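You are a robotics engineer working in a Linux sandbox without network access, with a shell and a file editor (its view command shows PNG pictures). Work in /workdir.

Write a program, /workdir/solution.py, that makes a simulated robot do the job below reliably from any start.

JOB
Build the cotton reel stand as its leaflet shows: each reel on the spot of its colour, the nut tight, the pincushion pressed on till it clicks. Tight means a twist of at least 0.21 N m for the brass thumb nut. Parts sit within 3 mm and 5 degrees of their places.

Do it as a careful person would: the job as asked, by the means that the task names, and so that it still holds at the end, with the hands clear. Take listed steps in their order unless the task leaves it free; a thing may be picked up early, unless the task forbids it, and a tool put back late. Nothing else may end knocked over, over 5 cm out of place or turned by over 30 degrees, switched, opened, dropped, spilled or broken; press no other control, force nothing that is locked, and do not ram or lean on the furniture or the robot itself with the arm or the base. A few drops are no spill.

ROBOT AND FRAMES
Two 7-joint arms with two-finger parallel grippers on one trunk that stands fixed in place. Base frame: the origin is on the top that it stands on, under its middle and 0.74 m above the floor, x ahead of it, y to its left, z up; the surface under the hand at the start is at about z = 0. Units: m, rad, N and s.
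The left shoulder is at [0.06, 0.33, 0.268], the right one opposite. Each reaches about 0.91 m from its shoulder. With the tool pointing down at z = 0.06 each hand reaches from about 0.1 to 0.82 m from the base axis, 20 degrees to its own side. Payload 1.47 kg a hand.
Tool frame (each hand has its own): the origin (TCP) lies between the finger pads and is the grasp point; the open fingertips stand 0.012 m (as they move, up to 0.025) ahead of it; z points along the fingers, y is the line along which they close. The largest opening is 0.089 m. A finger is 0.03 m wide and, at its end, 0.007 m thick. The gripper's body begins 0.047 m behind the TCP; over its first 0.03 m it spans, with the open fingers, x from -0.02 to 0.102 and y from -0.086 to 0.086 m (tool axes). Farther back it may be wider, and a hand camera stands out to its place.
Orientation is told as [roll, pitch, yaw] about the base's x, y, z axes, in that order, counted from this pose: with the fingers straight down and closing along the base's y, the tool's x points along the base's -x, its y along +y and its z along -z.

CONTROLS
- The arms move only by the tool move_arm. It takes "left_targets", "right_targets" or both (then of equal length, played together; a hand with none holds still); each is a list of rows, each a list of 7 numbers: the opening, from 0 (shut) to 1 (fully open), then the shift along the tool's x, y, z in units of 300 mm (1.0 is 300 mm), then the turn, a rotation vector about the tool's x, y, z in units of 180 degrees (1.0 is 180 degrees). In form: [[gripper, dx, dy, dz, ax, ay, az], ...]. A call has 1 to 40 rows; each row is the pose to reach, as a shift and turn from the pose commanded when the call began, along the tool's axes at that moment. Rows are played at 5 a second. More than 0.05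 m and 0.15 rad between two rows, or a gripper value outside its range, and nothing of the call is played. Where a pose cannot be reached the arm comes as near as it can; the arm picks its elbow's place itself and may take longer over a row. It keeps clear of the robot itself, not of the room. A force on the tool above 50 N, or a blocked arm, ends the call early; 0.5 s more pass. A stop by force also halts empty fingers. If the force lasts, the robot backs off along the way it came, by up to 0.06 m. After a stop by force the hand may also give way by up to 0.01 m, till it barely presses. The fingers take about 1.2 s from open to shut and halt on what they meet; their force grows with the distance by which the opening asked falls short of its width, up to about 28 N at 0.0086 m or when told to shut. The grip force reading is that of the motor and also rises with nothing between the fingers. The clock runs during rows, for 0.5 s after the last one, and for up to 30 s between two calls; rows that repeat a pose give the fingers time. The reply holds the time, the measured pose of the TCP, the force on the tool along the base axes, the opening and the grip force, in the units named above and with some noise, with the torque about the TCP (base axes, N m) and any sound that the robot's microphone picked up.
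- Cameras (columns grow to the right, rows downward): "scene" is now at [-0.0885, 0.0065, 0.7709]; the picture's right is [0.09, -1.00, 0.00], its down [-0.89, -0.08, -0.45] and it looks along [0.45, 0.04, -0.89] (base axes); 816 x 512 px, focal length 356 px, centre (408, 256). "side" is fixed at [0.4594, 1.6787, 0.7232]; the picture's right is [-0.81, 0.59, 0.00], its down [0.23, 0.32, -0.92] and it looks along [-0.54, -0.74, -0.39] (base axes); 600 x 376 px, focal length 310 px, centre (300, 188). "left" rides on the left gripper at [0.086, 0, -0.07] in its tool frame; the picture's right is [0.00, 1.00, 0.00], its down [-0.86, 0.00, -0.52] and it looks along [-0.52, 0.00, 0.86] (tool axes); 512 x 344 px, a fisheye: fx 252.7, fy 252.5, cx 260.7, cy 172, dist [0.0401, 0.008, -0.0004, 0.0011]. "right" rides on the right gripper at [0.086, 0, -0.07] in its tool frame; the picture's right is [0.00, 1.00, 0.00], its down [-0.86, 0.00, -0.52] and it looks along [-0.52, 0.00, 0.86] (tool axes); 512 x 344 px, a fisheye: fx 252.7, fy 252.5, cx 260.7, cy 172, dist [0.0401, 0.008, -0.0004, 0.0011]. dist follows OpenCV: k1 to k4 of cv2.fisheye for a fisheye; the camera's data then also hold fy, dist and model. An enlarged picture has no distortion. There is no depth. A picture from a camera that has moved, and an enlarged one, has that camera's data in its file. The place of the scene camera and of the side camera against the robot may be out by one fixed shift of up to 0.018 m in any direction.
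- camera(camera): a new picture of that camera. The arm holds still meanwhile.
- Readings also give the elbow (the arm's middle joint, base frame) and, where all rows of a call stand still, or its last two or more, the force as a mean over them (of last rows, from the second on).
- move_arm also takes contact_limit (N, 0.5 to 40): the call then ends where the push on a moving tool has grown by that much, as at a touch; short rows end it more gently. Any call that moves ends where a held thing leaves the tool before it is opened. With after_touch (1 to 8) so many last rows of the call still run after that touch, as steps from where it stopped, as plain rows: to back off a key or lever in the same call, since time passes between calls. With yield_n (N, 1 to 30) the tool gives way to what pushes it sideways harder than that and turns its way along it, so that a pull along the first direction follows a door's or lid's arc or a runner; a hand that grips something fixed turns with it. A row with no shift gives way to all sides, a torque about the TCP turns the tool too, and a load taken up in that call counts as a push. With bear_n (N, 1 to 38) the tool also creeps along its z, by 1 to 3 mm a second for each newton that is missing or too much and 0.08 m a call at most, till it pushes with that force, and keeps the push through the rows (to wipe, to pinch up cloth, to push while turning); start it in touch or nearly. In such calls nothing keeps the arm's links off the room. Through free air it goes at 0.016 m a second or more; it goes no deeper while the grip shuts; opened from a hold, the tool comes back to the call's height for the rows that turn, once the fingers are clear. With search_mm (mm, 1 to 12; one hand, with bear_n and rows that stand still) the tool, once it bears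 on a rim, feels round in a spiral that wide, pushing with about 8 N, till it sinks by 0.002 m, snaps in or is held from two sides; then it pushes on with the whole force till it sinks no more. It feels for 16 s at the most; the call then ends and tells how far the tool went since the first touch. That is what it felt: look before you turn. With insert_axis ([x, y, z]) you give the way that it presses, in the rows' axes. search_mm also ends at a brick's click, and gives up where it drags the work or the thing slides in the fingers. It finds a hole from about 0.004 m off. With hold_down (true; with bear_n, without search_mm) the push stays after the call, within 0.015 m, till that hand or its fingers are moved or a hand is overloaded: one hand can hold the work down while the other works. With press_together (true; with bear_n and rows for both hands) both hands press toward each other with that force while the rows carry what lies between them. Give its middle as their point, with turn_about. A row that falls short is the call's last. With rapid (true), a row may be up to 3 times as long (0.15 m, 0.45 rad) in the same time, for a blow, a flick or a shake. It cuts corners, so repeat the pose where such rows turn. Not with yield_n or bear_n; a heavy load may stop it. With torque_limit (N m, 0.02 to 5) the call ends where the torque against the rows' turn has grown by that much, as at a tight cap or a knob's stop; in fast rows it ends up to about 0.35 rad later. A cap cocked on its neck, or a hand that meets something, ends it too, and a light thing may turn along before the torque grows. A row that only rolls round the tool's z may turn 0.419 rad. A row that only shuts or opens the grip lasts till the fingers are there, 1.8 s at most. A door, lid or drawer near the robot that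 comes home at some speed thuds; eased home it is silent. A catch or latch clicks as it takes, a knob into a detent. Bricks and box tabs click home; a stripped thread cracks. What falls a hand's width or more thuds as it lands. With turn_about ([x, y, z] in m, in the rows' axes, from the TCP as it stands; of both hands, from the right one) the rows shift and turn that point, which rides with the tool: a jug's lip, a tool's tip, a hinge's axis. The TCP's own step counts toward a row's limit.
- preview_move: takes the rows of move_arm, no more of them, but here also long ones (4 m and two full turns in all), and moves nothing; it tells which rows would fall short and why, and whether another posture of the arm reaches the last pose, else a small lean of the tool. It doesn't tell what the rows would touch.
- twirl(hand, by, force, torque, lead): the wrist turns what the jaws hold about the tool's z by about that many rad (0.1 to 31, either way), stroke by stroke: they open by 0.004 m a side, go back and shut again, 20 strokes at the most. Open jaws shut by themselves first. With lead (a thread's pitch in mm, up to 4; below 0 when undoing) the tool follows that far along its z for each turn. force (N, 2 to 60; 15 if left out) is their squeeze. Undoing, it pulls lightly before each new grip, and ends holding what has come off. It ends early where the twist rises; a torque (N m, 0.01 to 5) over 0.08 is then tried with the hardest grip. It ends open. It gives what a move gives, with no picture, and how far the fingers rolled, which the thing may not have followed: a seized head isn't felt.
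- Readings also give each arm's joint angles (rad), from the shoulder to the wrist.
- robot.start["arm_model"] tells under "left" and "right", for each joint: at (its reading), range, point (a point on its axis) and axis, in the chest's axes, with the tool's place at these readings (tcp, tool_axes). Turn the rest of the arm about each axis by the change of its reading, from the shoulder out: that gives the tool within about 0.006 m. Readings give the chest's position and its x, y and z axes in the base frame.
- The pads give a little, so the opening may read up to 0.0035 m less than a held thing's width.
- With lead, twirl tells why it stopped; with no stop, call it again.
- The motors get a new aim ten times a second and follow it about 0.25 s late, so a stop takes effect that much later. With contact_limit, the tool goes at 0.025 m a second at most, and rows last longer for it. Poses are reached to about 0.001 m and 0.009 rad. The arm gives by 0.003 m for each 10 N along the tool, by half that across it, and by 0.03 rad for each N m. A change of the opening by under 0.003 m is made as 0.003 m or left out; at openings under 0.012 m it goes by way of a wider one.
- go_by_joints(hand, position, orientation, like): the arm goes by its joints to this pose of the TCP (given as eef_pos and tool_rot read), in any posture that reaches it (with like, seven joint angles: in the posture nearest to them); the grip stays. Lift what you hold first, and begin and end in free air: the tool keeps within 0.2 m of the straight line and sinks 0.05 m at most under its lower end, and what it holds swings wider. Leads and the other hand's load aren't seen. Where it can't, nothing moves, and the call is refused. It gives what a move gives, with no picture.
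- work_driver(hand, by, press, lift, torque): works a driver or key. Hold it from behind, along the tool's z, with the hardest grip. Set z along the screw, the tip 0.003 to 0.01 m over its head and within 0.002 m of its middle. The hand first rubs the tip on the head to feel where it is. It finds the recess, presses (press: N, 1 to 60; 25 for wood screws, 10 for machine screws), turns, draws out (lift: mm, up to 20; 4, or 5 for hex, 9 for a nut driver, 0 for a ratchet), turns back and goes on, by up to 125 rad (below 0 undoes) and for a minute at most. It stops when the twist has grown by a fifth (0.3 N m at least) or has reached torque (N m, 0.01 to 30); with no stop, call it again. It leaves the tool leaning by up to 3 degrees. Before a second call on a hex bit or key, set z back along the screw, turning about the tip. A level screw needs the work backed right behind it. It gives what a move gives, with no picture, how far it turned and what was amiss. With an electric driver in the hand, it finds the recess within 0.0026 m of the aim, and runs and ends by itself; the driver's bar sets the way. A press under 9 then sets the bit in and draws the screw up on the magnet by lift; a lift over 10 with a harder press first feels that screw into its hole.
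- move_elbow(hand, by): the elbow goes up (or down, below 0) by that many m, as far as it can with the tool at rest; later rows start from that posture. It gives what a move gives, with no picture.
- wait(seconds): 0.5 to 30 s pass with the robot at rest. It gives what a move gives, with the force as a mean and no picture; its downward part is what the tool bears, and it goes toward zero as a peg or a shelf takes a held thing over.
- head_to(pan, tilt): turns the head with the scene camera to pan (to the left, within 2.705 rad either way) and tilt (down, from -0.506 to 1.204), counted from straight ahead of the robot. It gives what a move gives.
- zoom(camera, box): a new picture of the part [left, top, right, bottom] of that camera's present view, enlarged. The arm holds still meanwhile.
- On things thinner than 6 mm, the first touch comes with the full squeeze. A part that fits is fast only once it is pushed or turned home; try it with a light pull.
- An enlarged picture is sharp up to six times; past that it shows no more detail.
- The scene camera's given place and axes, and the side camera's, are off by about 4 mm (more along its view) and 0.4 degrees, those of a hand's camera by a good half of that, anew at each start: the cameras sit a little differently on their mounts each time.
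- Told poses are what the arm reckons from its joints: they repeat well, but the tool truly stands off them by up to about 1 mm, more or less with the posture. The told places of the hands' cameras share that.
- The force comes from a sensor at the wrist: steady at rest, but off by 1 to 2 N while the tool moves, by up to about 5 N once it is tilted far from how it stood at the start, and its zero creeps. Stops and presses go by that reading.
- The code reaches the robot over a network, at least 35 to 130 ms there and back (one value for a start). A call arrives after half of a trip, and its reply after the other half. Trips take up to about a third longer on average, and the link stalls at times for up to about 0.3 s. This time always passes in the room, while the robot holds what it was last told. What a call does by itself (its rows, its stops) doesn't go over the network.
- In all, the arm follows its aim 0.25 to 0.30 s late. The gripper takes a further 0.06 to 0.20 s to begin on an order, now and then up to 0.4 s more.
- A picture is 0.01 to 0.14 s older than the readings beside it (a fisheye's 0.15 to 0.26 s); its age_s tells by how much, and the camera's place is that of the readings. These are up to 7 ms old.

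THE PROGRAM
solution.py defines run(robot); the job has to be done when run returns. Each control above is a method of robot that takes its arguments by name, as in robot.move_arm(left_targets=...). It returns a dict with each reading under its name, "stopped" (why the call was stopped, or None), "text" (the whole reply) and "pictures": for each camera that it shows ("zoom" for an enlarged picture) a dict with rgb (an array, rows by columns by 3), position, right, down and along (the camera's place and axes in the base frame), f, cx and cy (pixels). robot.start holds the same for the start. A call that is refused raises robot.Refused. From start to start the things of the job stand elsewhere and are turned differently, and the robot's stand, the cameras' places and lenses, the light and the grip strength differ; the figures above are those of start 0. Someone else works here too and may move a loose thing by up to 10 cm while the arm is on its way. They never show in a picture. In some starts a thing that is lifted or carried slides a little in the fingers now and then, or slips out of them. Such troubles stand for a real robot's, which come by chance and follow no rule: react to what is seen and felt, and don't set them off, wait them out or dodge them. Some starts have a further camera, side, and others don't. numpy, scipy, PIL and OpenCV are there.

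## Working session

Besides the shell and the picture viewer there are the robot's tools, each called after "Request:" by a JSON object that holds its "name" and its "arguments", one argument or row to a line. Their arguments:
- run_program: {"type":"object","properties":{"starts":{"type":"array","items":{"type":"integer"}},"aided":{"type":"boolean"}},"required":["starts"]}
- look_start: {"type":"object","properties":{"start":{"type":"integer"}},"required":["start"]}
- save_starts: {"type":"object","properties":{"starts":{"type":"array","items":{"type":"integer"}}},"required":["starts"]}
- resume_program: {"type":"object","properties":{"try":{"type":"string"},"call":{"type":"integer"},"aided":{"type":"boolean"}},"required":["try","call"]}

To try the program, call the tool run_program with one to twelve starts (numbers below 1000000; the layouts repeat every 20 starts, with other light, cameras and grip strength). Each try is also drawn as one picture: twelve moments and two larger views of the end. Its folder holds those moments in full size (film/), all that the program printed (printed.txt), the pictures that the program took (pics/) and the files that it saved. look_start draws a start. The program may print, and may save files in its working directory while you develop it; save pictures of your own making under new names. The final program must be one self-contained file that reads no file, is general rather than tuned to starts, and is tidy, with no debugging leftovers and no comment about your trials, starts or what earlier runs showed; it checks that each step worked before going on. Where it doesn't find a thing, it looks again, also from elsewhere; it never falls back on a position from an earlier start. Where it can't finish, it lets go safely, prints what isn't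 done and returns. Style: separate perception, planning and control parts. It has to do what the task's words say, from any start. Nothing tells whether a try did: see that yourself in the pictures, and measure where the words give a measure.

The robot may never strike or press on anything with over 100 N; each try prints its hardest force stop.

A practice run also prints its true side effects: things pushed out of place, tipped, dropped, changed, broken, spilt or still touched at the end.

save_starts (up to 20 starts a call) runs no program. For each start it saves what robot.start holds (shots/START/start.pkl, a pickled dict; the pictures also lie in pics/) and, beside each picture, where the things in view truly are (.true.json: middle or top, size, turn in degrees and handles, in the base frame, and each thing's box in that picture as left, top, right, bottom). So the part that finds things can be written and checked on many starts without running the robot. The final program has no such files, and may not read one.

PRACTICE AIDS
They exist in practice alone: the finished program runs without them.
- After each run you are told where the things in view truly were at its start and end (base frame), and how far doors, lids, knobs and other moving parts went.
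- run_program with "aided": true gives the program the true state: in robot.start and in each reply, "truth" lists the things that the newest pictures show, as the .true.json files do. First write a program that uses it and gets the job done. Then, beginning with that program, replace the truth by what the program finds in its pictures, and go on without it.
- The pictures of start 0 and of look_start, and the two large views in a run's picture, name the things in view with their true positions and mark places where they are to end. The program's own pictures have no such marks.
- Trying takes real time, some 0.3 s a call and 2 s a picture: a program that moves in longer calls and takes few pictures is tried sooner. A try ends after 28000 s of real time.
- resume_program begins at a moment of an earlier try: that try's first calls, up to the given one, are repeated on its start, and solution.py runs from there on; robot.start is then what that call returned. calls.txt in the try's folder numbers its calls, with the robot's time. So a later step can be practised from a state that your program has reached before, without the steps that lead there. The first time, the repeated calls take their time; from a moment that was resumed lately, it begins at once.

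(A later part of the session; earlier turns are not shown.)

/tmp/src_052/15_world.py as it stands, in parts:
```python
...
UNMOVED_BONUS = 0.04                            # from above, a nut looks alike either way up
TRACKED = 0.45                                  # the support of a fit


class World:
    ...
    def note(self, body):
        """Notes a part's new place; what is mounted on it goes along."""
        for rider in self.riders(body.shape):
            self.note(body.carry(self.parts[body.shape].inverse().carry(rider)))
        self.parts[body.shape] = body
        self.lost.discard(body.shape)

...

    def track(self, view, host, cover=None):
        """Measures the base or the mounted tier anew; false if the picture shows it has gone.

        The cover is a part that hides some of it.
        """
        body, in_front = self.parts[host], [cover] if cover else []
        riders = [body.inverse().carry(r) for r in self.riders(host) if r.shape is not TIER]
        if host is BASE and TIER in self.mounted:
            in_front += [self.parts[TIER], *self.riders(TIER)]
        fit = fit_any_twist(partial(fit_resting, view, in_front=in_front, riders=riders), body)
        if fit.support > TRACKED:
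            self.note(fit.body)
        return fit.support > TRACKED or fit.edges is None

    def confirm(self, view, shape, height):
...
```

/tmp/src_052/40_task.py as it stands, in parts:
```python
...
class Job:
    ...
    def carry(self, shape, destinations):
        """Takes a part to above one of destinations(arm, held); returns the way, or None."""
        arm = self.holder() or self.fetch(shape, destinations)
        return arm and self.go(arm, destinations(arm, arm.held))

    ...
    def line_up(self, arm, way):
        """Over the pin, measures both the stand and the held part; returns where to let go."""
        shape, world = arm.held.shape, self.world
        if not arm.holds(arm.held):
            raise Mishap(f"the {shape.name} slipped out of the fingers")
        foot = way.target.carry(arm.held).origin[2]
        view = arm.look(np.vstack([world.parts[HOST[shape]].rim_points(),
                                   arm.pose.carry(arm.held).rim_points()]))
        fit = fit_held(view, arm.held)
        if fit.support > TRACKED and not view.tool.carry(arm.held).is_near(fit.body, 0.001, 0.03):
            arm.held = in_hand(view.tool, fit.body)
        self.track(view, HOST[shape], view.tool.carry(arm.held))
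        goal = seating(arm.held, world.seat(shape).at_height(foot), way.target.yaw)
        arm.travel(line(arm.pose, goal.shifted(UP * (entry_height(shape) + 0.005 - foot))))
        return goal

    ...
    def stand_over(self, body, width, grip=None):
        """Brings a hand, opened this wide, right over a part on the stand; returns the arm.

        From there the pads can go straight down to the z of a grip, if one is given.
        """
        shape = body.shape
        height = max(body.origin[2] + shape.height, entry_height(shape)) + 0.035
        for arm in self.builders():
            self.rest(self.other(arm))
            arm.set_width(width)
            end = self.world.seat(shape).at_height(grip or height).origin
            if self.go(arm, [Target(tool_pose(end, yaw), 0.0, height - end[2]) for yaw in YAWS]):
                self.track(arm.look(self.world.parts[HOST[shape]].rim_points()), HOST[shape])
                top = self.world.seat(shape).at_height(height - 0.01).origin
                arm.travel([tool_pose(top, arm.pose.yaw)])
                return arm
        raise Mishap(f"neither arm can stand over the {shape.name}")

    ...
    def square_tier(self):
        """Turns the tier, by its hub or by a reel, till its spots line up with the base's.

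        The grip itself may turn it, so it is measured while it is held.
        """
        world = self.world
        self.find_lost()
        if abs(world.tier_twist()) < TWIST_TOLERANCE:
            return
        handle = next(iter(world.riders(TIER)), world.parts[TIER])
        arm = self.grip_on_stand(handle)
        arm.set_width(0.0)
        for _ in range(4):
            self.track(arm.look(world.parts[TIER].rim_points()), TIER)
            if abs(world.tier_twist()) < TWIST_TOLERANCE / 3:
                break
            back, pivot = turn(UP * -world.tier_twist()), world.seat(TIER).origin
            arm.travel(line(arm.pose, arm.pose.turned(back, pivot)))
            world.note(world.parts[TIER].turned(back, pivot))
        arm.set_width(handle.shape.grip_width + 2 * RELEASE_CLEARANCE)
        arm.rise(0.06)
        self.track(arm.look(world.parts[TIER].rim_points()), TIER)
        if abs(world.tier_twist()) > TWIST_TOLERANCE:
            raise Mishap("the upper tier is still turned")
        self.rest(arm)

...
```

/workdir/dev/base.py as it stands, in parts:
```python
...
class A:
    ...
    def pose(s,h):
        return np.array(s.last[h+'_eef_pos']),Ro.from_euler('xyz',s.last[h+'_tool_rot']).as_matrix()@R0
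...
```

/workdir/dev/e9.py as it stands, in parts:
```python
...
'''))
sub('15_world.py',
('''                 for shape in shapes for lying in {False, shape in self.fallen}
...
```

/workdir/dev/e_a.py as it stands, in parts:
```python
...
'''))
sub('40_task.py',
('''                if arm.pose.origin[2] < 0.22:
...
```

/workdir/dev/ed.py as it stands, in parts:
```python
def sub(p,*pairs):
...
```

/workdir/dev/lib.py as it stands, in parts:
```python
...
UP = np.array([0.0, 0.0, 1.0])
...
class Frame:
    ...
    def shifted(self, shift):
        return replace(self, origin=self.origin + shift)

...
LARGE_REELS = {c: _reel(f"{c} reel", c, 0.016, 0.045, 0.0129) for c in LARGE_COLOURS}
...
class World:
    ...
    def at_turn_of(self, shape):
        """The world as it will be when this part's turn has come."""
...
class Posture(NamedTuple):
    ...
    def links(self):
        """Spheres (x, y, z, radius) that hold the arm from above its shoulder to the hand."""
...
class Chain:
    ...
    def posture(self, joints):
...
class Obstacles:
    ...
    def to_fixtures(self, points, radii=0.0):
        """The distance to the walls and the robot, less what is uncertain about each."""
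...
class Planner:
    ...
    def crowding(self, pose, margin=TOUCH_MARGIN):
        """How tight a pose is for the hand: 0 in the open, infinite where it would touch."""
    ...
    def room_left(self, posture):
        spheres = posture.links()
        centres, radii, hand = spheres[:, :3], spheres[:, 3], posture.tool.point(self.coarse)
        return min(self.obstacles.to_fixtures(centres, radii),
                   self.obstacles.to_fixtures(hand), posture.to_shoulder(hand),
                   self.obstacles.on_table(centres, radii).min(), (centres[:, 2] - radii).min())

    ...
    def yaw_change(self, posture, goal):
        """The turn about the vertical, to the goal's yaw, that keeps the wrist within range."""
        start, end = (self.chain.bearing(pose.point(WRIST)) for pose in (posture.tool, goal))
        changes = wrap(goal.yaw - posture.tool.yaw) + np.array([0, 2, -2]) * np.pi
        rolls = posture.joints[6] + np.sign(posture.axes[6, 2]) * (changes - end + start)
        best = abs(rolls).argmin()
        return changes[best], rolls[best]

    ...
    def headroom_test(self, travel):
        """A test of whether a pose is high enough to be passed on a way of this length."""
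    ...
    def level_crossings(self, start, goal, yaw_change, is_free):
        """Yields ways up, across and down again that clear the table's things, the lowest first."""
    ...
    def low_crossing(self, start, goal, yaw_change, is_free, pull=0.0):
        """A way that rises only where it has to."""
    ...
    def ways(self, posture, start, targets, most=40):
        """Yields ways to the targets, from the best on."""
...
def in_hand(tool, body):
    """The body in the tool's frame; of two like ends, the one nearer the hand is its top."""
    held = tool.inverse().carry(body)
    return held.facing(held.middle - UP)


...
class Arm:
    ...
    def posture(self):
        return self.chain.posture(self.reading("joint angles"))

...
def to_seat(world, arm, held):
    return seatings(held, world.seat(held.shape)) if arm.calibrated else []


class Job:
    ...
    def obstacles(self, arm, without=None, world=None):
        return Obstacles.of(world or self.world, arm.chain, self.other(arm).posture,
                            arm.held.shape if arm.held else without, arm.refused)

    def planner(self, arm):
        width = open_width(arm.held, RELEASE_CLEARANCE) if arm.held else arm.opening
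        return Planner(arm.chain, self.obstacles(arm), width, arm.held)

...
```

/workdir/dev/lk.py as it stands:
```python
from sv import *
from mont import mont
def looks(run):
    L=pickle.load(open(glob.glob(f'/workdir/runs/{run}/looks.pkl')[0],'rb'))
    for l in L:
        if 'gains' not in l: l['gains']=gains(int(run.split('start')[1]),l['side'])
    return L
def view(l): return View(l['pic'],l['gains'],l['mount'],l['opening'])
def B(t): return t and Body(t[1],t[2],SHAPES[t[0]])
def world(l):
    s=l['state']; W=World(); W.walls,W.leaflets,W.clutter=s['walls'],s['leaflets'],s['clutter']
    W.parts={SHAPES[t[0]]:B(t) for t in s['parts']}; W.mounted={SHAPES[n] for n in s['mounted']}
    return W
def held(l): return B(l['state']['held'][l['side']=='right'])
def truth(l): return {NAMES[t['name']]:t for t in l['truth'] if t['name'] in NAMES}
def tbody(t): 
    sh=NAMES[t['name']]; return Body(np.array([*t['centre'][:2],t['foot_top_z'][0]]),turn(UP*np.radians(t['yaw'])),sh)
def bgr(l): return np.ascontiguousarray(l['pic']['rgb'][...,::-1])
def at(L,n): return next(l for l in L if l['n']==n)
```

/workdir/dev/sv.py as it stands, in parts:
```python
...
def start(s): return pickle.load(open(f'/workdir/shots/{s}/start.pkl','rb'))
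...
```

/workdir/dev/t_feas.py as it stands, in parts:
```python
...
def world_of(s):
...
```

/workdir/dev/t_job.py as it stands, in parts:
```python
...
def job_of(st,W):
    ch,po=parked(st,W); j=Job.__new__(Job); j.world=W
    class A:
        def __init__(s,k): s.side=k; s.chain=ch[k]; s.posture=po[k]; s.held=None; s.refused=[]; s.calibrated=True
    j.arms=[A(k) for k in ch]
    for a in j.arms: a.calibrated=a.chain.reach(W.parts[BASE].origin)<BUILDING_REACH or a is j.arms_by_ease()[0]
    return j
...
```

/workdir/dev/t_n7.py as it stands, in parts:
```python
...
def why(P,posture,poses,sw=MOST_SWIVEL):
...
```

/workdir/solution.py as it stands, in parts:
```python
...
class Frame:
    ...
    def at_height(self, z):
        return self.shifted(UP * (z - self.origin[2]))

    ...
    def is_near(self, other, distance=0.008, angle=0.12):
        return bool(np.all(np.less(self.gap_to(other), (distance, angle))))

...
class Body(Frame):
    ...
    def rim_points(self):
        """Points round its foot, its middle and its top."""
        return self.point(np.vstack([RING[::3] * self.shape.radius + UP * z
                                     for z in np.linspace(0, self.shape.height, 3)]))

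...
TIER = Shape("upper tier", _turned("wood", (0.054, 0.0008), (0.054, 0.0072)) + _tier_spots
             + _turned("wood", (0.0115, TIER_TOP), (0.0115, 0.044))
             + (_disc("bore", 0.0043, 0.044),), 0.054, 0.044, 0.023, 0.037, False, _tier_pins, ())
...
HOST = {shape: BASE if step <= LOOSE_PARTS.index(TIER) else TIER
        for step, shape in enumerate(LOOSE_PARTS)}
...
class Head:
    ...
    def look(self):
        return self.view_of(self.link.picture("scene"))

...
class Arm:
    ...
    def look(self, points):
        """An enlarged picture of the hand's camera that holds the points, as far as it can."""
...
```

```bash
cd /workdir/dev; cat > t_257.py <<'EOF'
from t_n7 import *
st,W=world_of(17); W=W.at_turn_of(LARGE_REELS['blue']); sh=LARGE_REELS['blue']
st=pickle.load(open('/workdir/shots/17/start.pkl','rb'))
j=job_of(st,W); L,R=j.arms
L.posture=L.chain.posture(np.array([-0.688, -0.527, -0.005, 1.745, -0.003, 1.922, 1.4])); R.posture=R.chain.posture(np.array([1.096, 0.286, 0.133, 1.986, -0.049, 0.869, -0.579]))
print(L.posture.tool.origin,R.posture.tool.origin,np.degrees(R.posture.tool.yaw),R.posture.tool.axes[:,2],W.walls)
body=W.parts[sh].shifted(UP*.09); R.held=in_hand(R.posture.tool,body); print(R.held.origin)
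P=j.planner(R); print('room',P.room_left(R.posture))
T=to_seat(W,R,R.held); w=next(P.ways(R.posture,R.posture.tool,T),None); print(w and (len(w.steps),np.degrees(w.target.yaw)))
s=R.posture.links(); print([round(P.obstacles.to_fixtures(s[i:i+1,:3],s[i:i+1,3]),3) for i in range(len(s))])
n=0
for t in T:
    if P.crowding(t.pose)<np.inf and n<8:
        n+=1; above=t.pose.shifted(UP*t.rise); yc,_=P.yaw_change(R.posture,above); trip=(R.posture.tool,above,yc,P.headroom_test(1))
        print(round(np.degrees(t.pose.yaw)),[why(P,R.posture,c) for c in [P.low_crossing(*trip),*itertools.islice(P.level_crossings(*trip),1)]])
EOF
python3 t_257.py
```

```text
[0.2661 0.5025 0.4921] [0.2387 0.1595 0.1271] -74.90874565350221 [ 0.0012  0.0034 -1.    ] (0.7460000000000002, -0.562)
[-0.0009  0.001   0.0371]
room 0.012518587428658055
None
[np.float64(0.076), np.float64(0.186), np.float64(0.095), np.float64(0.168), np.float64(0.048), np.float64(0.119), np.float64(0.053), np.float64(0.091), np.float64(0.087), np.float64(0.093), np.float64(0.112), np.float64(0.161), np.float64(0.035), np.float64(0.056), np.float64(0.064), np.float64(0.067)]
0 ['room@0/17 0.0090 sphere12 0.0354 hand 0.0090', 'room@0/18 0.0045 sphere12 0.0385 hand 0.0045']
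0 ['room@0/17 0.0090 sphere12 0.0354 hand 0.0090', 'room@0/18 0.0045 sphere12 0.0385 hand 0.0045']
0 ['room@0/17 0.0090 sphere12 0.0354 hand 0.0090', 'room@0/18 0.0045 sphere12 0.0385 hand 0.0045']
15 ['room@0/19 0.0090 sphere12 0.0354 hand 0.0090', 'room@0/20 0.0045 sphere12 0.0385 hand 0.0045']
15 ['room@0/19 0.0090 sphere12 0.0354 hand 0.0090', 'room@0/20 0.0045 sphere12 0.0385 hand 0.0045']
15 ['room@0/19 0.0090 sphere12 0.0354 hand 0.0090', 'room@0/20 0.0045 sphere12 0.0385 hand 0.0045']
90 ['room@0/30 0.0090 sphere12 0.0354 hand 0.0090', 'room@0/33 0.0045 sphere12 0.0385 hand 0.0045']
90 ['room@0/30 0.0090 sphere12 0.0354 hand 0.0090', 'room@0/33 0.0045 sphere12 0.0385 hand 0.0045']
```

```bash
cd /workdir/dev; cat > e_b.py <<'EOF'
from ed import sub
sub('15_world.py',
("TRACKED = 0.45                                  # the support of a fit\n",
 "TRACKED, STILL_THERE = 0.45, 0.33               # the support of a fit, and of one that confirms\n"),
("""        if fit.support > TRACKED:
            self.note(fit.body)
        return fit.support > TRACKED or fit.edges is None
""","""        found = fit.support > (STILL_THERE if fit.body.is_near(body, 0.003, 0.06) else TRACKED)
        if found:
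            self.note(fit.body)
        return found or fit.edges is None
"""))
sub('40_task.py',
('''    def track(self, view, host, cover=None):
        """Makes sure that the stand is where it was, and measures it anew."""
        if not self.world.track(view, host, cover):
''','''    def track(self, arm, host, view=None):
        """Makes sure that the stand is where it was, and measures it anew.

        If it doesn't show, the hand comes to the same place from another side next time.
        """
        view = view or arm.look(self.world.parts[host].rim_points())
        if not self.world.track(view, host, arm.held and view.tool.carry(arm.held)):
            arm.refused.append(lambda pose: pose.is_near(view.tool.at_height(pose.origin[2]),
                                                         distance=0.015, angle=0.5))
'''),
("self.track(view, HOST[shape], view.tool.carry(arm.held))","self.track(arm, HOST[shape], view)"),
("self.track(arm.look(self.world.parts[HOST[shape]].rim_points()), HOST[shape])","self.track(arm, HOST[shape])"),
("""            self.track(arm.look(world.parts[TIER].rim_points()), TIER)
            if abs""","""            self.track(arm, TIER)
            if abs"""),
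("""        self.track(arm.look(world.parts[TIER].rim_points()), TIER)
        if abs""","""        self.track(arm, TIER)
        if abs"""))
EOF
python3 e_b.py; cd ..; ./build.sh; python3 dev/lint.py; grep -n "self.track(" solution.py; sed -n '/    def track(self, arm/,/^    def slide_down/p' solution.py; diff /tmp/solution_052.py solution.py | grep -c '^[<>]'
```

```text
2487 solution.py
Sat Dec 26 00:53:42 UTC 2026
unused def run 2479
long function resemblance 43
[]
2312:        self.track(arm, HOST[shape], view)
2392:                self.track(arm, HOST[shape])
2427:            self.track(arm, TIER)
2435:        self.track(arm, TIER)
    def track(self, arm, host, view=None):
        """Makes sure that the stand is where it was, and measures it anew.

        If it doesn't show, the hand comes to the same place from another side next time.
        """
        view = view or arm.look(self.world.parts[host].rim_points())
        if not self.world.track(view, host, arm.held and view.tool.carry(arm.held)):
            arm.refused.append(lambda pose: pose.is_near(view.tool.at_height(pose.origin[2]),
                                                         distance=0.015, angle=0.5))
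            if not self.world.spot(view, [BASE]):
                self.world.lost.add(BASE)
            raise Mishap("the stand is not where it was")

    def slide_down(self, arm, goal):
27
```

Request:
{"name": "run_program", "arguments": {
  "starts": [248,250,251,253,254,285]
}}

```text
start 248: the program ran to its end; ended at 1002 s after 520 calls; force stops 0; side effects: none; picture: runs/054_start248/film.png
truly, at the start (base frame, m): reel stand base middle [0.337, -0.02, 0.09], turned -179.0 degrees; red cotton reel middle [0.403, 0.383, 0.023], turned -39.0 degrees; orange cotton reel middle [0.29, 0.15, 0.023], turned 62.0 degrees; yellow cotton reel middle [0.281, 0.352, 0.023], turned -84.0 degrees; green cotton reel middle [0.415, 0.112, 0.023], turned -40.0 degrees; blue cotton reel middle [0.194, -0.204, 0.023], turned 117.0 degrees; purple cotton reel middle [0.476, 0.085, 0.023], turned 12.0 degrees; small white cotton reel middle [0.258, -0.148, 0.016], turned -171.0 degrees; small black cotton reel middle [0.404, -0.317, 0.016], turned 61.0 degrees; small pink cotton reel middle [0.202, 0.071, 0.016], turned 138.0 degrees; turned column middle [0.482, 0.24, 0.04], turned -70.0 degrees; upper tier middle [0.422, -0.195, 0.022], turned 9.0 degrees; brass thumb nut middle [0.411, -0.374, 0.007], turned 75.0 degrees; pincushion middle [0.125, -0.122, 0.019], turned -167.0 degrees; reel stand leaflet middle [0.627, -0.04, 0.133], turned -90.0 degrees; red peg middle [0.401, 0.48, 0.065], turned 90.0 degrees
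truly, at the end (base frame, m): reel stand base middle [0.335, -0.021, 0.09], turned -179.0 degrees; red cotton reel middle [0.272, -0.022, 0.049], turned 82.0 degrees; orange cotton reel middle [0.305, -0.078, 0.049], turned 117.0 degrees; yellow cotton reel middle [0.369, -0.076, 0.049], turned -7.0 degrees; green cotton reel middle [0.4, -0.021, 0.049], turned -128.0 degrees; blue cotton reel middle [0.367, 0.034, 0.049], turned -124.0 degrees; purple cotton reel middle [0.303, 0.033, 0.049], turned 75.0 degrees; small white cotton reel middle [0.303, -0.001, 0.13], turned 142.0 degrees; small black cotton reel middle [0.335, -0.058, 0.13], turned 66.0 degrees; small pink cotton reel middle [0.369, -0.002, 0.13], turned 80.0 degrees; turned column middle [0.336, -0.021, 0.066], turned -63.0 degrees; upper tier middle [0.336, -0.02, 0.128], turned 119.0 degrees; brass thumb nut middle [0.335, -0.021, 0.157], turned 55.0 degrees; pincushion middle [0.335, -0.021, 0.188], turned -163.0 degrees; red peg middle [0.401, 0.48, 0.065], turned 90.0 degrees; red peg middle [0.401, 0.54, 0.065], turned 90.0 degrees
The stand is built.

start 250: the program ran to its end; ended at 579 s after 244 calls; force stops 0; side effects: none; picture: runs/054_start250/film.png
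truly, at the start (base frame, m): reel stand base middle [0.289, -0.318, 0.09], turned -128.0 degrees; red cotton reel middle [0.464, -0.307, 0.023], turned -142.0 degrees; orange cotton reel middle [0.482, -0.075, 0.023], turned 123.0 degrees; yellow cotton reel middle [0.339, -0.051, 0.023], turned 108.0 degrees; green cotton reel middle [0.312, -0.16, 0.023], turned 91.0 degrees; blue cotton reel middle [0.541, 0.011, 0.023], turned 162.0 degrees; purple cotton reel middle [0.246, -0.116, 0.023], turned -144.0 degrees; small white cotton reel middle [0.127, -0.46, 0.016], turned 66.0 degrees; small black cotton reel middle [0.371, -0.65, 0.016], turned -148.0 degrees; small pink cotton reel middle [0.552, -0.604, 0.016], turned 170.0 degrees; turned column middle [0.447, 0.003, 0.04], turned 44.0 degrees; upper tier middle [0.363, -0.538, 0.022], turned -138.0 degrees; brass thumb nut middle [0.246, -0.629, 0.007], turned 34.0 degrees; pincushion middle [0.475, -0.663, 0.019], turned -74.0 degrees; red peg middle [0.401, 0.23, 0.065], turned 90.0 degrees; red peg middle [0.458, 0.23, 0.065], turned 90.0 degrees
truly, at the end (base frame, m): reel stand base middle [0.289, -0.318, 0.09], turned -128.0 degrees; red cotton reel middle [0.464, -0.307, 0.023], turned -142.0 degrees; orange cotton reel middle [0.483, -0.076, 0.023], turned 123.0 degrees; yellow cotton reel middle [0.339, -0.051, 0.023], turned 108.0 degrees; green cotton reel middle [0.312, -0.16, 0.023], turned 91.0 degrees; blue cotton reel middle [0.541, 0.011, 0.023], turned 162.0 degrees; purple cotton reel middle [0.246, -0.116, 0.023], turned -144.0 degrees; small white cotton reel middle [0.127, -0.46, 0.016], turned 66.0 degrees; small black cotton reel middle [0.371, -0.65, 0.016], turned -148.0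 degrees; small pink cotton reel middle [0.552, -0.604, 0.016], turned 170.0 degrees; turned column middle [0.462, -0.042, 0.038], turned 15.0 degrees; upper tier middle [0.363, -0.538, 0.022], turned -138.0 degrees; brass thumb nut middle [0.246, -0.629, 0.007], turned 34.0 degrees; pincushion middle [0.475, -0.663, 0.019], turned -74.0 degrees
Trying again: the right arm was stopped: stopped in row 5 (right hand): the held thing left the tool; the commanded pose is now the measured one.
Trying again: the right arm was stopped: stopped in row 5 (right hand): the held thing left the tool; the commanded pose is now the measured one.
Trying again: the column is not where it was.
Trying again: the column is not between the fingers.
Trying again: the column is not where it was.
Trying again: things round the column have moved.
Trying again: things round the column have moved.
Stopped because 7 attempts at one step failed. Not done: the column is not in its place; the red reel is not in its place; the orange reel is not in its place; the yellow reel is not in its place; the green reel is not in its place; the blue reel is not in its place; the purple reel is not in its place; the upper tier is not in its place; the small white reel is not in its place; the small black reel is not in its place; the small pink reel is not in its place; the thumb nut is not in its place; the pincushion is not in its place; the nut is not tight; the pincushion is not pressed on.

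start 251: the program ran to its end; ended at 970 s after 493 calls; force stops 0; side effects: none; picture: runs/054_start251/film.png
truly, at the start (base frame, m): reel stand base middle [0.378, -0.107, 0.09], turned 179.0 degrees; red cotton reel middle [0.389, 0.248, 0.023], turned 83.0 degrees; orange cotton reel middle [0.184, 0.093, 0.023], turned -168.0 degrees; yellow cotton reel middle [0.233, -0.016, 0.023], turned -142.0 degrees; green cotton reel middle [0.107, 0.065, 0.023], turned 148.0 degrees; blue cotton reel middle [0.457, 0.15, 0.023], turned -15.0 degrees; purple cotton reel middle [0.348, 0.125, 0.023], turned 50.0 degrees; small white cotton reel middle [0.213, -0.16, 0.016], turned -60.0 degrees; small black cotton reel middle [0.275, -0.231, 0.016], turned -15.0 degrees; small pink cotton reel middle [0.12, -0.219, 0.016], turned -175.0 degrees; turned column middle [0.48, 0.229, 0.04], turned 166.0 degrees; upper tier middle [0.399, -0.334, 0.022], turned -108.0 degrees; brass thumb nut middle [0.148, -0.473, 0.007], turned -65.0 degrees; pincushion middle [0.25, -0.441, 0.019], turned -68.0 degrees; reel stand leaflet middle [0.613, -0.163, 0.133], turned -92.0 degrees
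truly, at the end (base frame, m): reel stand base middle [0.378, -0.107, 0.09], turned 179.0 degrees; red cotton reel middle [0.314, -0.105, 0.049], turned 141.0 degrees; orange cotton reel middle [0.345, -0.162, 0.049], turned -76.0 degrees; yellow cotton reel middle [0.408, -0.163, 0.049], turned -84.0 degrees; green cotton reel middle [0.442, -0.108, 0.049], turned -153.0 degrees; blue cotton reel middle [0.412, -0.052, 0.049], turned 45.0 degrees; purple cotton reel middle [0.348, -0.051, 0.049], turned -129.0 degrees; small white cotton reel middle [0.344, -0.124, 0.13], turned -128.0 degrees; small black cotton reel middle [0.408, -0.128, 0.13], turned 129.0 degrees; small pink cotton reel middle [0.379, -0.071, 0.13], turned 157.0 degrees; turned column middle [0.378, -0.107, 0.066], turned 163.0 degrees; upper tier middle [0.378, -0.107, 0.128], turned 177.0 degrees; brass thumb nut middle [0.378, -0.107, 0.157], turned 22.0 degrees; pincushion middle [0.378, -0.107, 0.188], turned -38.0 degrees; red peg middle [0.401, 0.44, 0.065], turned 90.0 degrees
The stand is built.

start 253: the program ran to its end; ended at 1084 s after 580 calls; force stops 0; side effects: none; picture: runs/054_start253/film.png
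truly, at the start (base frame, m): reel stand base middle [0.379, -0.034, 0.09], turned -97.0 degrees; red cotton reel middle [0.357, 0.348, 0.023], turned 9.0 degrees; orange cotton reel middle [0.312, 0.218, 0.023], turned -16.0 degrees; yellow cotton reel middle [0.494, 0.282, 0.023], turned -85.0 degrees; green cotton reel middle [0.314, 0.149, 0.023], turned -22.0 degrees; blue cotton reel middle [0.402, 0.288, 0.023], turned -54.0 degrees; purple cotton reel middle [0.206, -0.053, 0.023], turned 127.0 degrees; small white cotton reel middle [0.448, -0.196, 0.016], turned -145.0 degrees; small black cotton reel middle [0.177, 0.064, 0.016], turned 99.0 degrees; small pink cotton reel middle [0.456, 0.096, 0.016], turned -70.0 degrees; turned column middle [0.264, 0.352, 0.04], turned 167.0 degrees; upper tier middle [0.332, -0.216, 0.022], turned -79.0 degrees; brass thumb nut middle [0.214, -0.125, 0.007], turned 141.0 degrees; pincushion middle [0.537, -0.27, 0.019], turned -58.0 degrees; reel stand leaflet middle [0.604, 0.002, 0.133], turned -90.0 degrees
truly, at the end (base frame, m): reel stand base middle [0.379, -0.034, 0.09], turned -97.0 degrees; red cotton reel middle [0.371, -0.097, 0.049], turned 163.0 degrees; orange cotton reel middle [0.429, -0.071, 0.049], turned -98.0 degrees; yellow cotton reel middle [0.437, -0.008, 0.049], turned -133.0 degrees; green cotton reel middle [0.385, 0.03, 0.049], turned -5.0 degrees; blue cotton reel middle [0.326, 0.004, 0.049], turned -2.0 degrees; purple cotton reel middle [0.319, -0.059, 0.049], turned 35.0 degrees; small white cotton reel middle [0.393, -0.067, 0.13], turned -83.0 degrees; small black cotton reel middle [0.401, -0.003, 0.13], turned 71.0 degrees; small pink cotton reel middle [0.342, -0.029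, 0.13], turned -129.0 degrees; turned column middle [0.379, -0.033, 0.066], turned 158.0 degrees; upper tier middle [0.378, -0.033, 0.128], turned -97.0 degrees; brass thumb nut middle [0.379, -0.034, 0.157], turned 115.0 degrees; pincushion middle [0.379, -0.034, 0.188], turned -59.0 degrees; red peg middle [0.401, 0.58, 0.065], turned 90.0 degrees
Trying again: the left arm was stopped: stopped in row 5 (left hand): the held thing left the tool; the commanded pose is now the measured one.
The stand is built.

start 254: the program ran to its end; ended at 1145 s after 536 calls; force stops 0; side effects: none; picture: runs/054_start254/film.png
truly, at the start (base frame, m): reel stand base middle [0.248, -0.099, 0.09], turned 14.0 degrees; red cotton reel middle [0.326, 0.145, 0.023], turned -22.0 degrees; orange cotton reel middle [0.344, 0.09, 0.023], turned -173.0 degrees; yellow cotton reel middle [0.162, 0.142, 0.023], turned -64.0 degrees; green cotton reel middle [0.466, 0.071, 0.023], turned 8.0 degrees; blue cotton reel middle [0.258, -0.274, 0.023], turned -102.0 degrees; purple cotton reel middle [0.414, -0.25, 0.023], turned -26.0 degrees; small white cotton reel middle [0.539, -0.487, 0.016], turned 146.0 degrees; small black cotton reel middle [0.253, -0.588, 0.016], turned -2.0 degrees; small pink cotton reel middle [0.396, -0.463, 0.016], turned -87.0 degrees; turned column middle [0.4, -0.103, 0.04], turned -136.0 degrees; upper tier middle [0.286, -0.412, 0.022], turned -25.0 degrees; brass thumb nut middle [0.184, -0.557, 0.007], turned -1.0 degrees; pincushion middle [0.407, -0.528, 0.019], turned 37.0 degrees; reel stand leaflet middle [0.565, -0.2, 0.133], turned -89.0 degrees; red peg middle [0.408, 0.33, 0.065], turned 90.0 degrees
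truly, at the end (base frame, m): reel stand base middle [0.248, -0.099, 0.09], turned 14.0 degrees; red cotton reel middle [0.31, -0.083, 0.049], turned -67.0 degrees; orange cotton reel middle [0.265, -0.037, 0.049], turned 50.0 degrees; yellow cotton reel middle [0.203, -0.054, 0.049], turned -90.0 degrees; green cotton reel middle [0.187, -0.115, 0.049], turned -53.0 degrees; blue cotton reel middle [0.23, -0.161, 0.049], turned 105.0 degrees; purple cotton reel middle [0.293, -0.145, 0.049], turned -8.0 degrees; small white cotton reel middle [0.275, -0.073, 0.13], turned -77.0 degrees; small black cotton reel middle [0.212, -0.089, 0.13], turned -44.0 degrees; small pink cotton reel middle [0.257, -0.135, 0.13], turned -98.0 degrees; turned column middle [0.248, -0.099, 0.066], turned -128.0 degrees; upper tier middle [0.248, -0.099, 0.128], turned 14.0 degrees; brass thumb nut middle [0.248, -0.099, 0.157], turned -21.0 degrees; pincushion middle [0.248, -0.099, 0.188], turned 36.0 degrees; red peg middle [0.351, 0.39, 0.065], turned 90.0 degrees
Trying again: the yellow reel is not between the fingers.
Trying again: things round the yellow reel have moved.
Trying again: the right arm was stopped: stopped in row 5 (right hand): the held thing left the tool; the commanded pose is now the measured one.
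The stand is built.

start 285: the program ran to its end; ended at 1165 s after 627 calls; force stops 0; side effects: none; picture: runs/054_start285/film.png
truly, at the start (base frame, m): reel stand base middle [0.276, 0.058, 0.09], turned 74.0 degrees; red cotton reel middle [0.164, 0.265, 0.023], turned -7.0 degrees; orange cotton reel middle [0.465, 0.032, 0.023], turned -122.0 degrees; yellow cotton reel middle [0.401, 0.216, 0.023], turned -78.0 degrees; green cotton reel middle [0.461, 0.122, 0.023], turned -76.0 degrees; blue cotton reel middle [0.412, 0.364, 0.023], turned -122.0 degrees; purple cotton reel middle [0.458, 0.197, 0.023], turned -30.0 degrees; small white cotton reel middle [0.261, -0.144, 0.016], turned -107.0 degrees; small black cotton reel middle [0.117, 0.042, 0.016], turned 80.0 degrees; small pink cotton reel middle [0.179, -0.214, 0.016], turned 102.0 degrees; turned column middle [0.234, 0.358, 0.04], turned 28.0 degrees; upper tier middle [0.466, -0.214, 0.022], turned -169.0 degrees; brass thumb nut middle [0.456, -0.1, 0.007], turned -174.0 degrees; pincushion middle [0.324, -0.284, 0.019], turned -137.0 degrees; reel stand leaflet middle [0.628, 0.091, 0.133], turned -88.0 degrees; red peg middle [0.401, 0.58, 0.065], turned 90.0 degrees
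truly, at the end (base frame, m): reel stand base middle [0.276, 0.058, 0.09], turned 74.0 degrees; red cotton reel middle [0.293, 0.121, 0.049], turned 98.0 degrees; orange cotton reel middle [0.231, 0.104, 0.049], turned 162.0 degrees; yellow cotton reel middle [0.214, 0.043, 0.049], turned -4.0 degrees; green cotton reel middle [0.258, -0.002, 0.049], turned -168.0 degrees; blue cotton reel middle [0.32, 0.013, 0.049], turned -44.0 degrees; purple cotton reel middle [0.337, 0.075, 0.049], turned -112.0 degrees; small white cotton reel middle [0.267, 0.096, 0.13], turned 173.0 degrees; small black cotton reel middle [0.249, 0.033, 0.13], turned 67.0 degrees; small pink cotton reel middle [0.312, 0.05, 0.13], turned -176.0 degrees; turned column middle [0.275, 0.058, 0.066], turned -30.0 degrees; upper tier middle [0.276, 0.059, 0.128], turned 75.0 degrees; brass thumb nut middle [0.276, 0.058, 0.157], turned 161.0 degrees; pincushion middle [0.276, 0.058, 0.188], turned -137.0 degrees; red peg middle [0.401, 0.58, 0.065], turned 90.0 degrees
Trying again: the green reel is not between the fingers.
Trying again: the green reel is not where it was.
Trying again: the thumb nut does not slide down.
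The stand is built.
```

```bash
cd /workdir; cat > /tmp/mm.py <<'EOF'
import cv2,glob,numpy as np,sys
run,out,S,C=sys.argv[1],sys.argv[2],int(sys.argv[3]),int(sys.argv[4]); sel=sys.argv[5:]
fs=sorted(f for f in glob.glob(f'/workdir/runs/{run}/pics/*_zoom.png'))
num=lambda f:int(f.split('/')[-1].split('_')[0])
if sel[0]=='last': fs=fs[-int(sel[1]):]
else: fs=[f for f in fs if str(num(f)) in sel]
ims=[]
for f in fs:
    im=cv2.imread(f); h,w=im.shape[:2]; k=S/max(h,w); im=cv2.resize(im,None,fx=k,fy=k); c=np.zeros((S,S,3),np.uint8); c[:im.shape[0],:im.shape[1]]=im[:S,:S]; cv2.putText(c,str(num(f)),(5,20),0,0.6,(0,255,255),2); ims.append(c)
while len(ims)%C: ims.append(ims[0]*0)
cv2.imwrite(out,np.vstack([np.hstack(ims[i:i+C]) for i in range(0,len(ims),C)]))
EOF
python3 /tmp/mm.py 054_start248 /tmp/m.png 250 6 last 18; tail -75 runs/054_start248/calls.txt | awk '{printf "%s:%s:%s ", $1,int($2),substr($4,1,2)}'; echo; ls runs/054_start250/pics | grep -v json | tr '\n' ' ' | sed 's/\.png//g; s/_zoom//g'
```

```text
446:713:mo 447:714:go 448:714:pr 449:717:mo 450:717:zo 451:719:mo 452:720:mo 453:752:tw 454:792:tw 455:832:tw 456:874:tw 457:890:tw 458:891:mo 459:891:zo 460:892:pr 461:893:mo 462:895:go 463:895:pr 464:898:mo 465:900:go 466:900:pr 467:902:mo 468:903:go 469:931:mo 470:931:pr 471:934:mo 472:935:go 473:935:pr 474:937:mo 475:939:go 476:939:pr 477:941:mo 478:941:zo 479:942:mo 480:945:mo 481:945:zo 482:947:mo 483:947:zo 484:949:mo 485:949:pr 486:953:mo 487:953:zo 488:956:mo 489:957:mo 490:962:mo 491:963:mo 492:965:mo 493:967:mo 494:967:zo 495:967:pr 496:970:mo 497:972:go 498:972:pr 499:974:mo 500:975:go 501:977:mo 502:977:pr 503:980:mo 504:981:go 505:981:pr 506:984:mo 507:984:zo 508:985:mo 509:987:mo 510:989:mo 511:990:mo 512:990:pr 513:992:mo 514:993:go 515:993:pr 516:996:mo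 517:998:go 518:998:pr 519:1000:mo 520:1002:go 
000_left 000_right 000_scene 000_side 002_scene 009_scene 010_scene 011 012 013 014 022 029 032 036 045_scene 046_scene 047 048 049 050 065 077 080 082 098_scene 099_scene 100 101 102 103 121 125 127 141_scene 142_scene 143 144 145 146 161 173_scene 174_scene 175 176 177 178 196 199 226 238_scene 239_scene 240 241 242 243 257 269 
```

View /tmp/m.png

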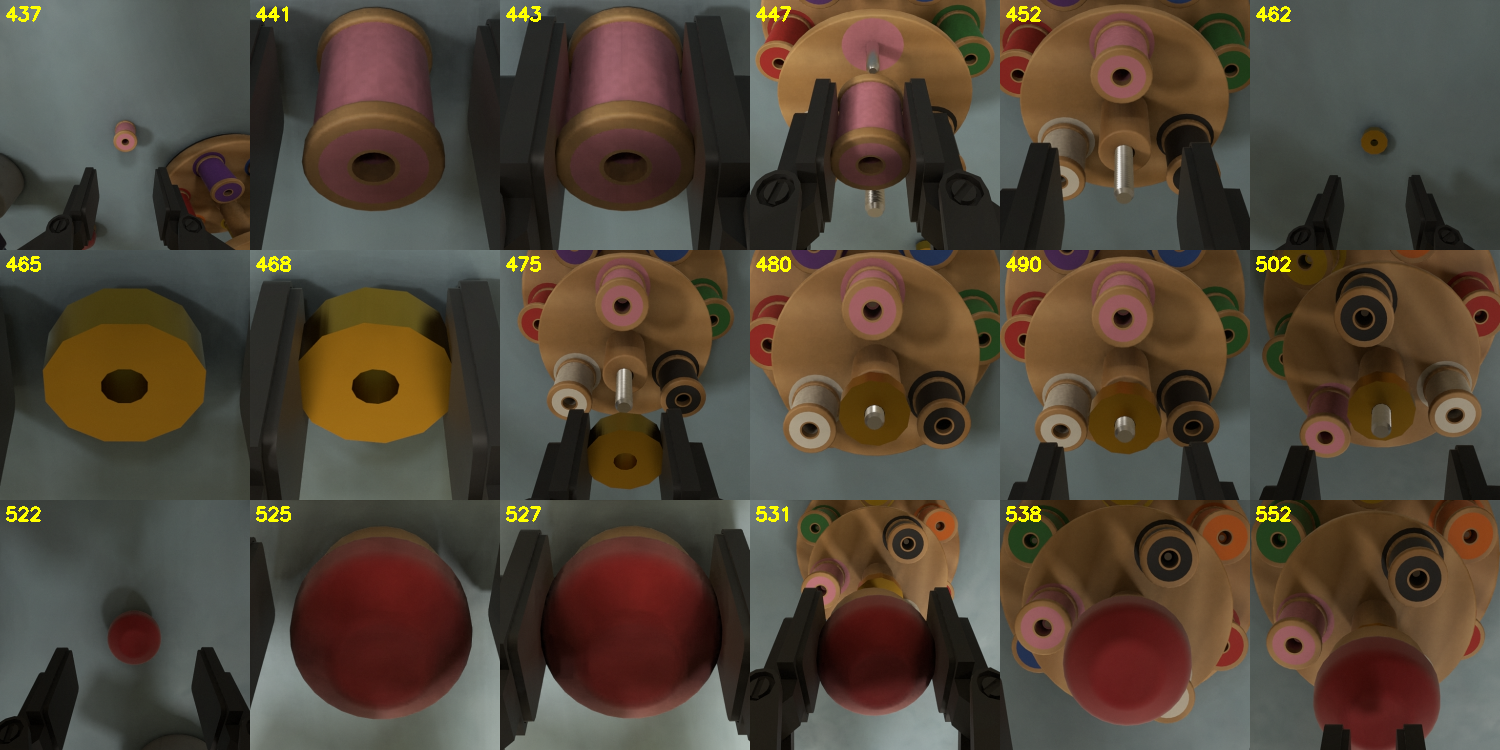

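```bash
cd /workdir; cp solution.py /tmp/solution_054.py; cp -r src /tmp/src_054; python3 /tmp/mm.py 054_start250 /tmp/m.png 375 4 121 125 161 196 199 226 257 269; cat > solution.py <<'EOF'
import numpy as np
def run(robot):
    s = robot.start
    side = min(("left", "right"), key=lambda k: s[k + "_eef_pos"][2])
    print(side, s[side + "_eef_pos"], s[side + "_tool_rot"], s[side + "_force"])
    def show(r):
        t = robot.camera(camera=side)["truth"]
        print(r[side + "_eef_pos"], r[side + "_force"], r[side + "_ft_torque"], r["stopped"], [l for l in r["text"].split("\n") if "rolled" in l or "strokes" in l or "heard" in l])
        print("   ", [(x["name"][:11], np.round(x["centre"], 4).tolist(), x["yaw"]) for x in t if x["name"].startswith(("upper", "brass", "small", "turned"))])
    for k in range(6):
        r = robot.twirl(hand=side, by=9.0, torque=0.32, lead=1.25)
        show(r)
        if r["stopped"]: break
EOF
```

```text
(no output)
```

Request:
{"name": "resume_program", "arguments": {
  "try": "054_start248",
  "call": 452,
  "aided": true
}}

```text
start 248: the program ran to its end; ended at 891 s after 10 calls; force stops 0; side effects: none; picture: runs/055_start248/film.png
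truly, at the start (base frame, m): reel stand base middle [0.337, -0.02, 0.09], turned -179.0 degrees; red cotton reel middle [0.403, 0.383, 0.023], turned -39.0 degrees; orange cotton reel middle [0.29, 0.15, 0.023], turned 62.0 degrees; yellow cotton reel middle [0.281, 0.352, 0.023], turned -84.0 degrees; green cotton reel middle [0.415, 0.112, 0.023], turned -40.0 degrees; blue cotton reel middle [0.194, -0.204, 0.023], turned 117.0 degrees; purple cotton reel middle [0.476, 0.085, 0.023], turned 12.0 degrees; small white cotton reel middle [0.258, -0.148, 0.016], turned -171.0 degrees; small black cotton reel middle [0.404, -0.317, 0.016], turned 61.0 degrees; small pink cotton reel middle [0.202, 0.071, 0.016], turned 138.0 degrees; turned column middle [0.482, 0.24, 0.04], turned -70.0 degrees; upper tier middle [0.422, -0.195, 0.022], turned 9.0 degrees; brass thumb nut middle [0.411, -0.374, 0.007], turned 75.0 degrees; pincushion middle [0.125, -0.122, 0.019], turned -167.0 degrees; reel stand leaflet middle [0.627, -0.04, 0.133], turned -90.0 degrees; red peg middle [0.401, 0.48, 0.065], turned 90.0 degrees
truly, at the end (base frame, m): reel stand base middle [0.336, -0.021, 0.09], turned -178.0 degrees; red cotton reel middle [0.272, -0.023, 0.049], turned 83.0 degrees; orange cotton reel middle [0.306, -0.078, 0.049], turned 118.0 degrees; yellow cotton reel middle [0.37, -0.075, 0.049], turned -7.0 degrees; green cotton reel middle [0.401, -0.019, 0.049], turned -127.0 degrees; blue cotton reel middle [0.367, 0.035, 0.049], turned -123.0 degrees; purple cotton reel middle [0.303, 0.033, 0.049], turned 76.0 degrees; small white cotton reel middle [0.302, -0.036, 0.13], turned -164.0 degrees; small black cotton reel middle [0.367, -0.042, 0.13], turned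 122.0 degrees; small pink cotton reel middle [0.338, 0.016, 0.13], turned 134.0 degrees; turned column middle [0.335, -0.021, 0.066], turned -55.0 degrees; upper tier middle [0.336, -0.02, 0.128], turned 175.0 degrees; brass thumb nut middle [0.336, -0.021, 0.157], turned 42.0 degrees; pincushion middle [0.125, -0.122, 0.019], turned -167.0 degrees; reel stand leaflet middle [0.627, -0.04, 0.133], turned -90.0 degrees; red peg middle [0.401, 0.48, 0.065], turned 90.0 degrees
right [0.3372, -0.0214, 0.1832] [-0.002, 0.0, -1.569] [-0.2, 0.2, 0.0]
[0.3367, -0.0204, 0.1797] [-0.1, 0.1, 0.0] [-0.02, 0.01, 0.0] None ['fingers rolled: 9.006', 'strokes: 4']
    [('small white', [0.306, -0.041, 0.13], -157.0), ('small black', [0.37, -0.038, 0.13], 128.0), ('small pink ', [0.336, 0.016, 0.13], 139.0), ('turned colu', [0.336, -0.02, 0.066], -55.0), ('upper tier', [0.337, -0.02, 0.128], -178.0), ('brass thumb', [0.337, -0.02, 0.163], -89.0)]
[0.3357, -0.0195, 0.1768] [0.0, 0.1, -0.1] [-0.03, 0.02, 0.0] None ['fingers rolled: 9.006', 'strokes: 4']
    [('small white', [0.305, -0.041, 0.13], -157.0), ('small black', [0.37, -0.038, 0.13], 129.0), ('small pink ', [0.335, 0.016, 0.13], 140.0), ('turned colu', [0.336, -0.02, 0.066], -54.0), ('upper tier', [0.337, -0.02, 0.128], -178.0), ('brass thumb', [0.336, -0.02, 0.161], 116.0)]
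[0.3361, -0.02, 0.1739] [0.0, 0.2, -0.2] [-0.04, 0.02, 0.01] None ['fingers rolled: 9.006', 'strokes: 5']
    [('small white', [0.305, -0.041, 0.13], -157.0), ('small black', [0.37, -0.038, 0.13], 129.0), ('small pink ', [0.335, 0.016, 0.13], 140.0), ('turned colu', [0.336, -0.02, 0.066], -54.0), ('upper tier', [0.337, -0.02, 0.128], -178.0), ('brass thumb', [0.336, -0.02, 0.159], -40.0)]
[0.3358, -0.0198, 0.1718] [0.0, 0.2, 0.0] [-0.04, 0.03, 0.01] None ['fingers rolled: 9.006', 'strokes: 5']
    [('small white', [0.302, -0.036, 0.13], -164.0), ('small black', [0.367, -0.042, 0.13], 122.0), ('small pink ', [0.338, 0.016, 0.13], 134.0), ('turned colu', [0.335, -0.021, 0.066], -55.0), ('upper tier', [0.336, -0.02, 0.128], 175.0), ('brass thumb', [0.336, -0.02, 0.157], 163.0)]
[0.3353, -0.0199, 0.1707] [-0.1, 0.2, 0.0] [-0.05, 0.0, 0.01] the twist at the wrist rose to the torque asked for ['fingers rolled: 2.147', 'strokes: 3']
    [('small white', [0.302, -0.036, 0.13], -164.0), ('small black', [0.367, -0.042, 0.13], 122.0), ('small pink ', [0.338, 0.016, 0.13], 134.0), ('turned colu', [0.335, -0.021, 0.066], -55.0), ('upper tier', [0.336, -0.02, 0.128], 175.0), ('brass thumb', [0.336, -0.021, 0.157], 42.0)]
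```

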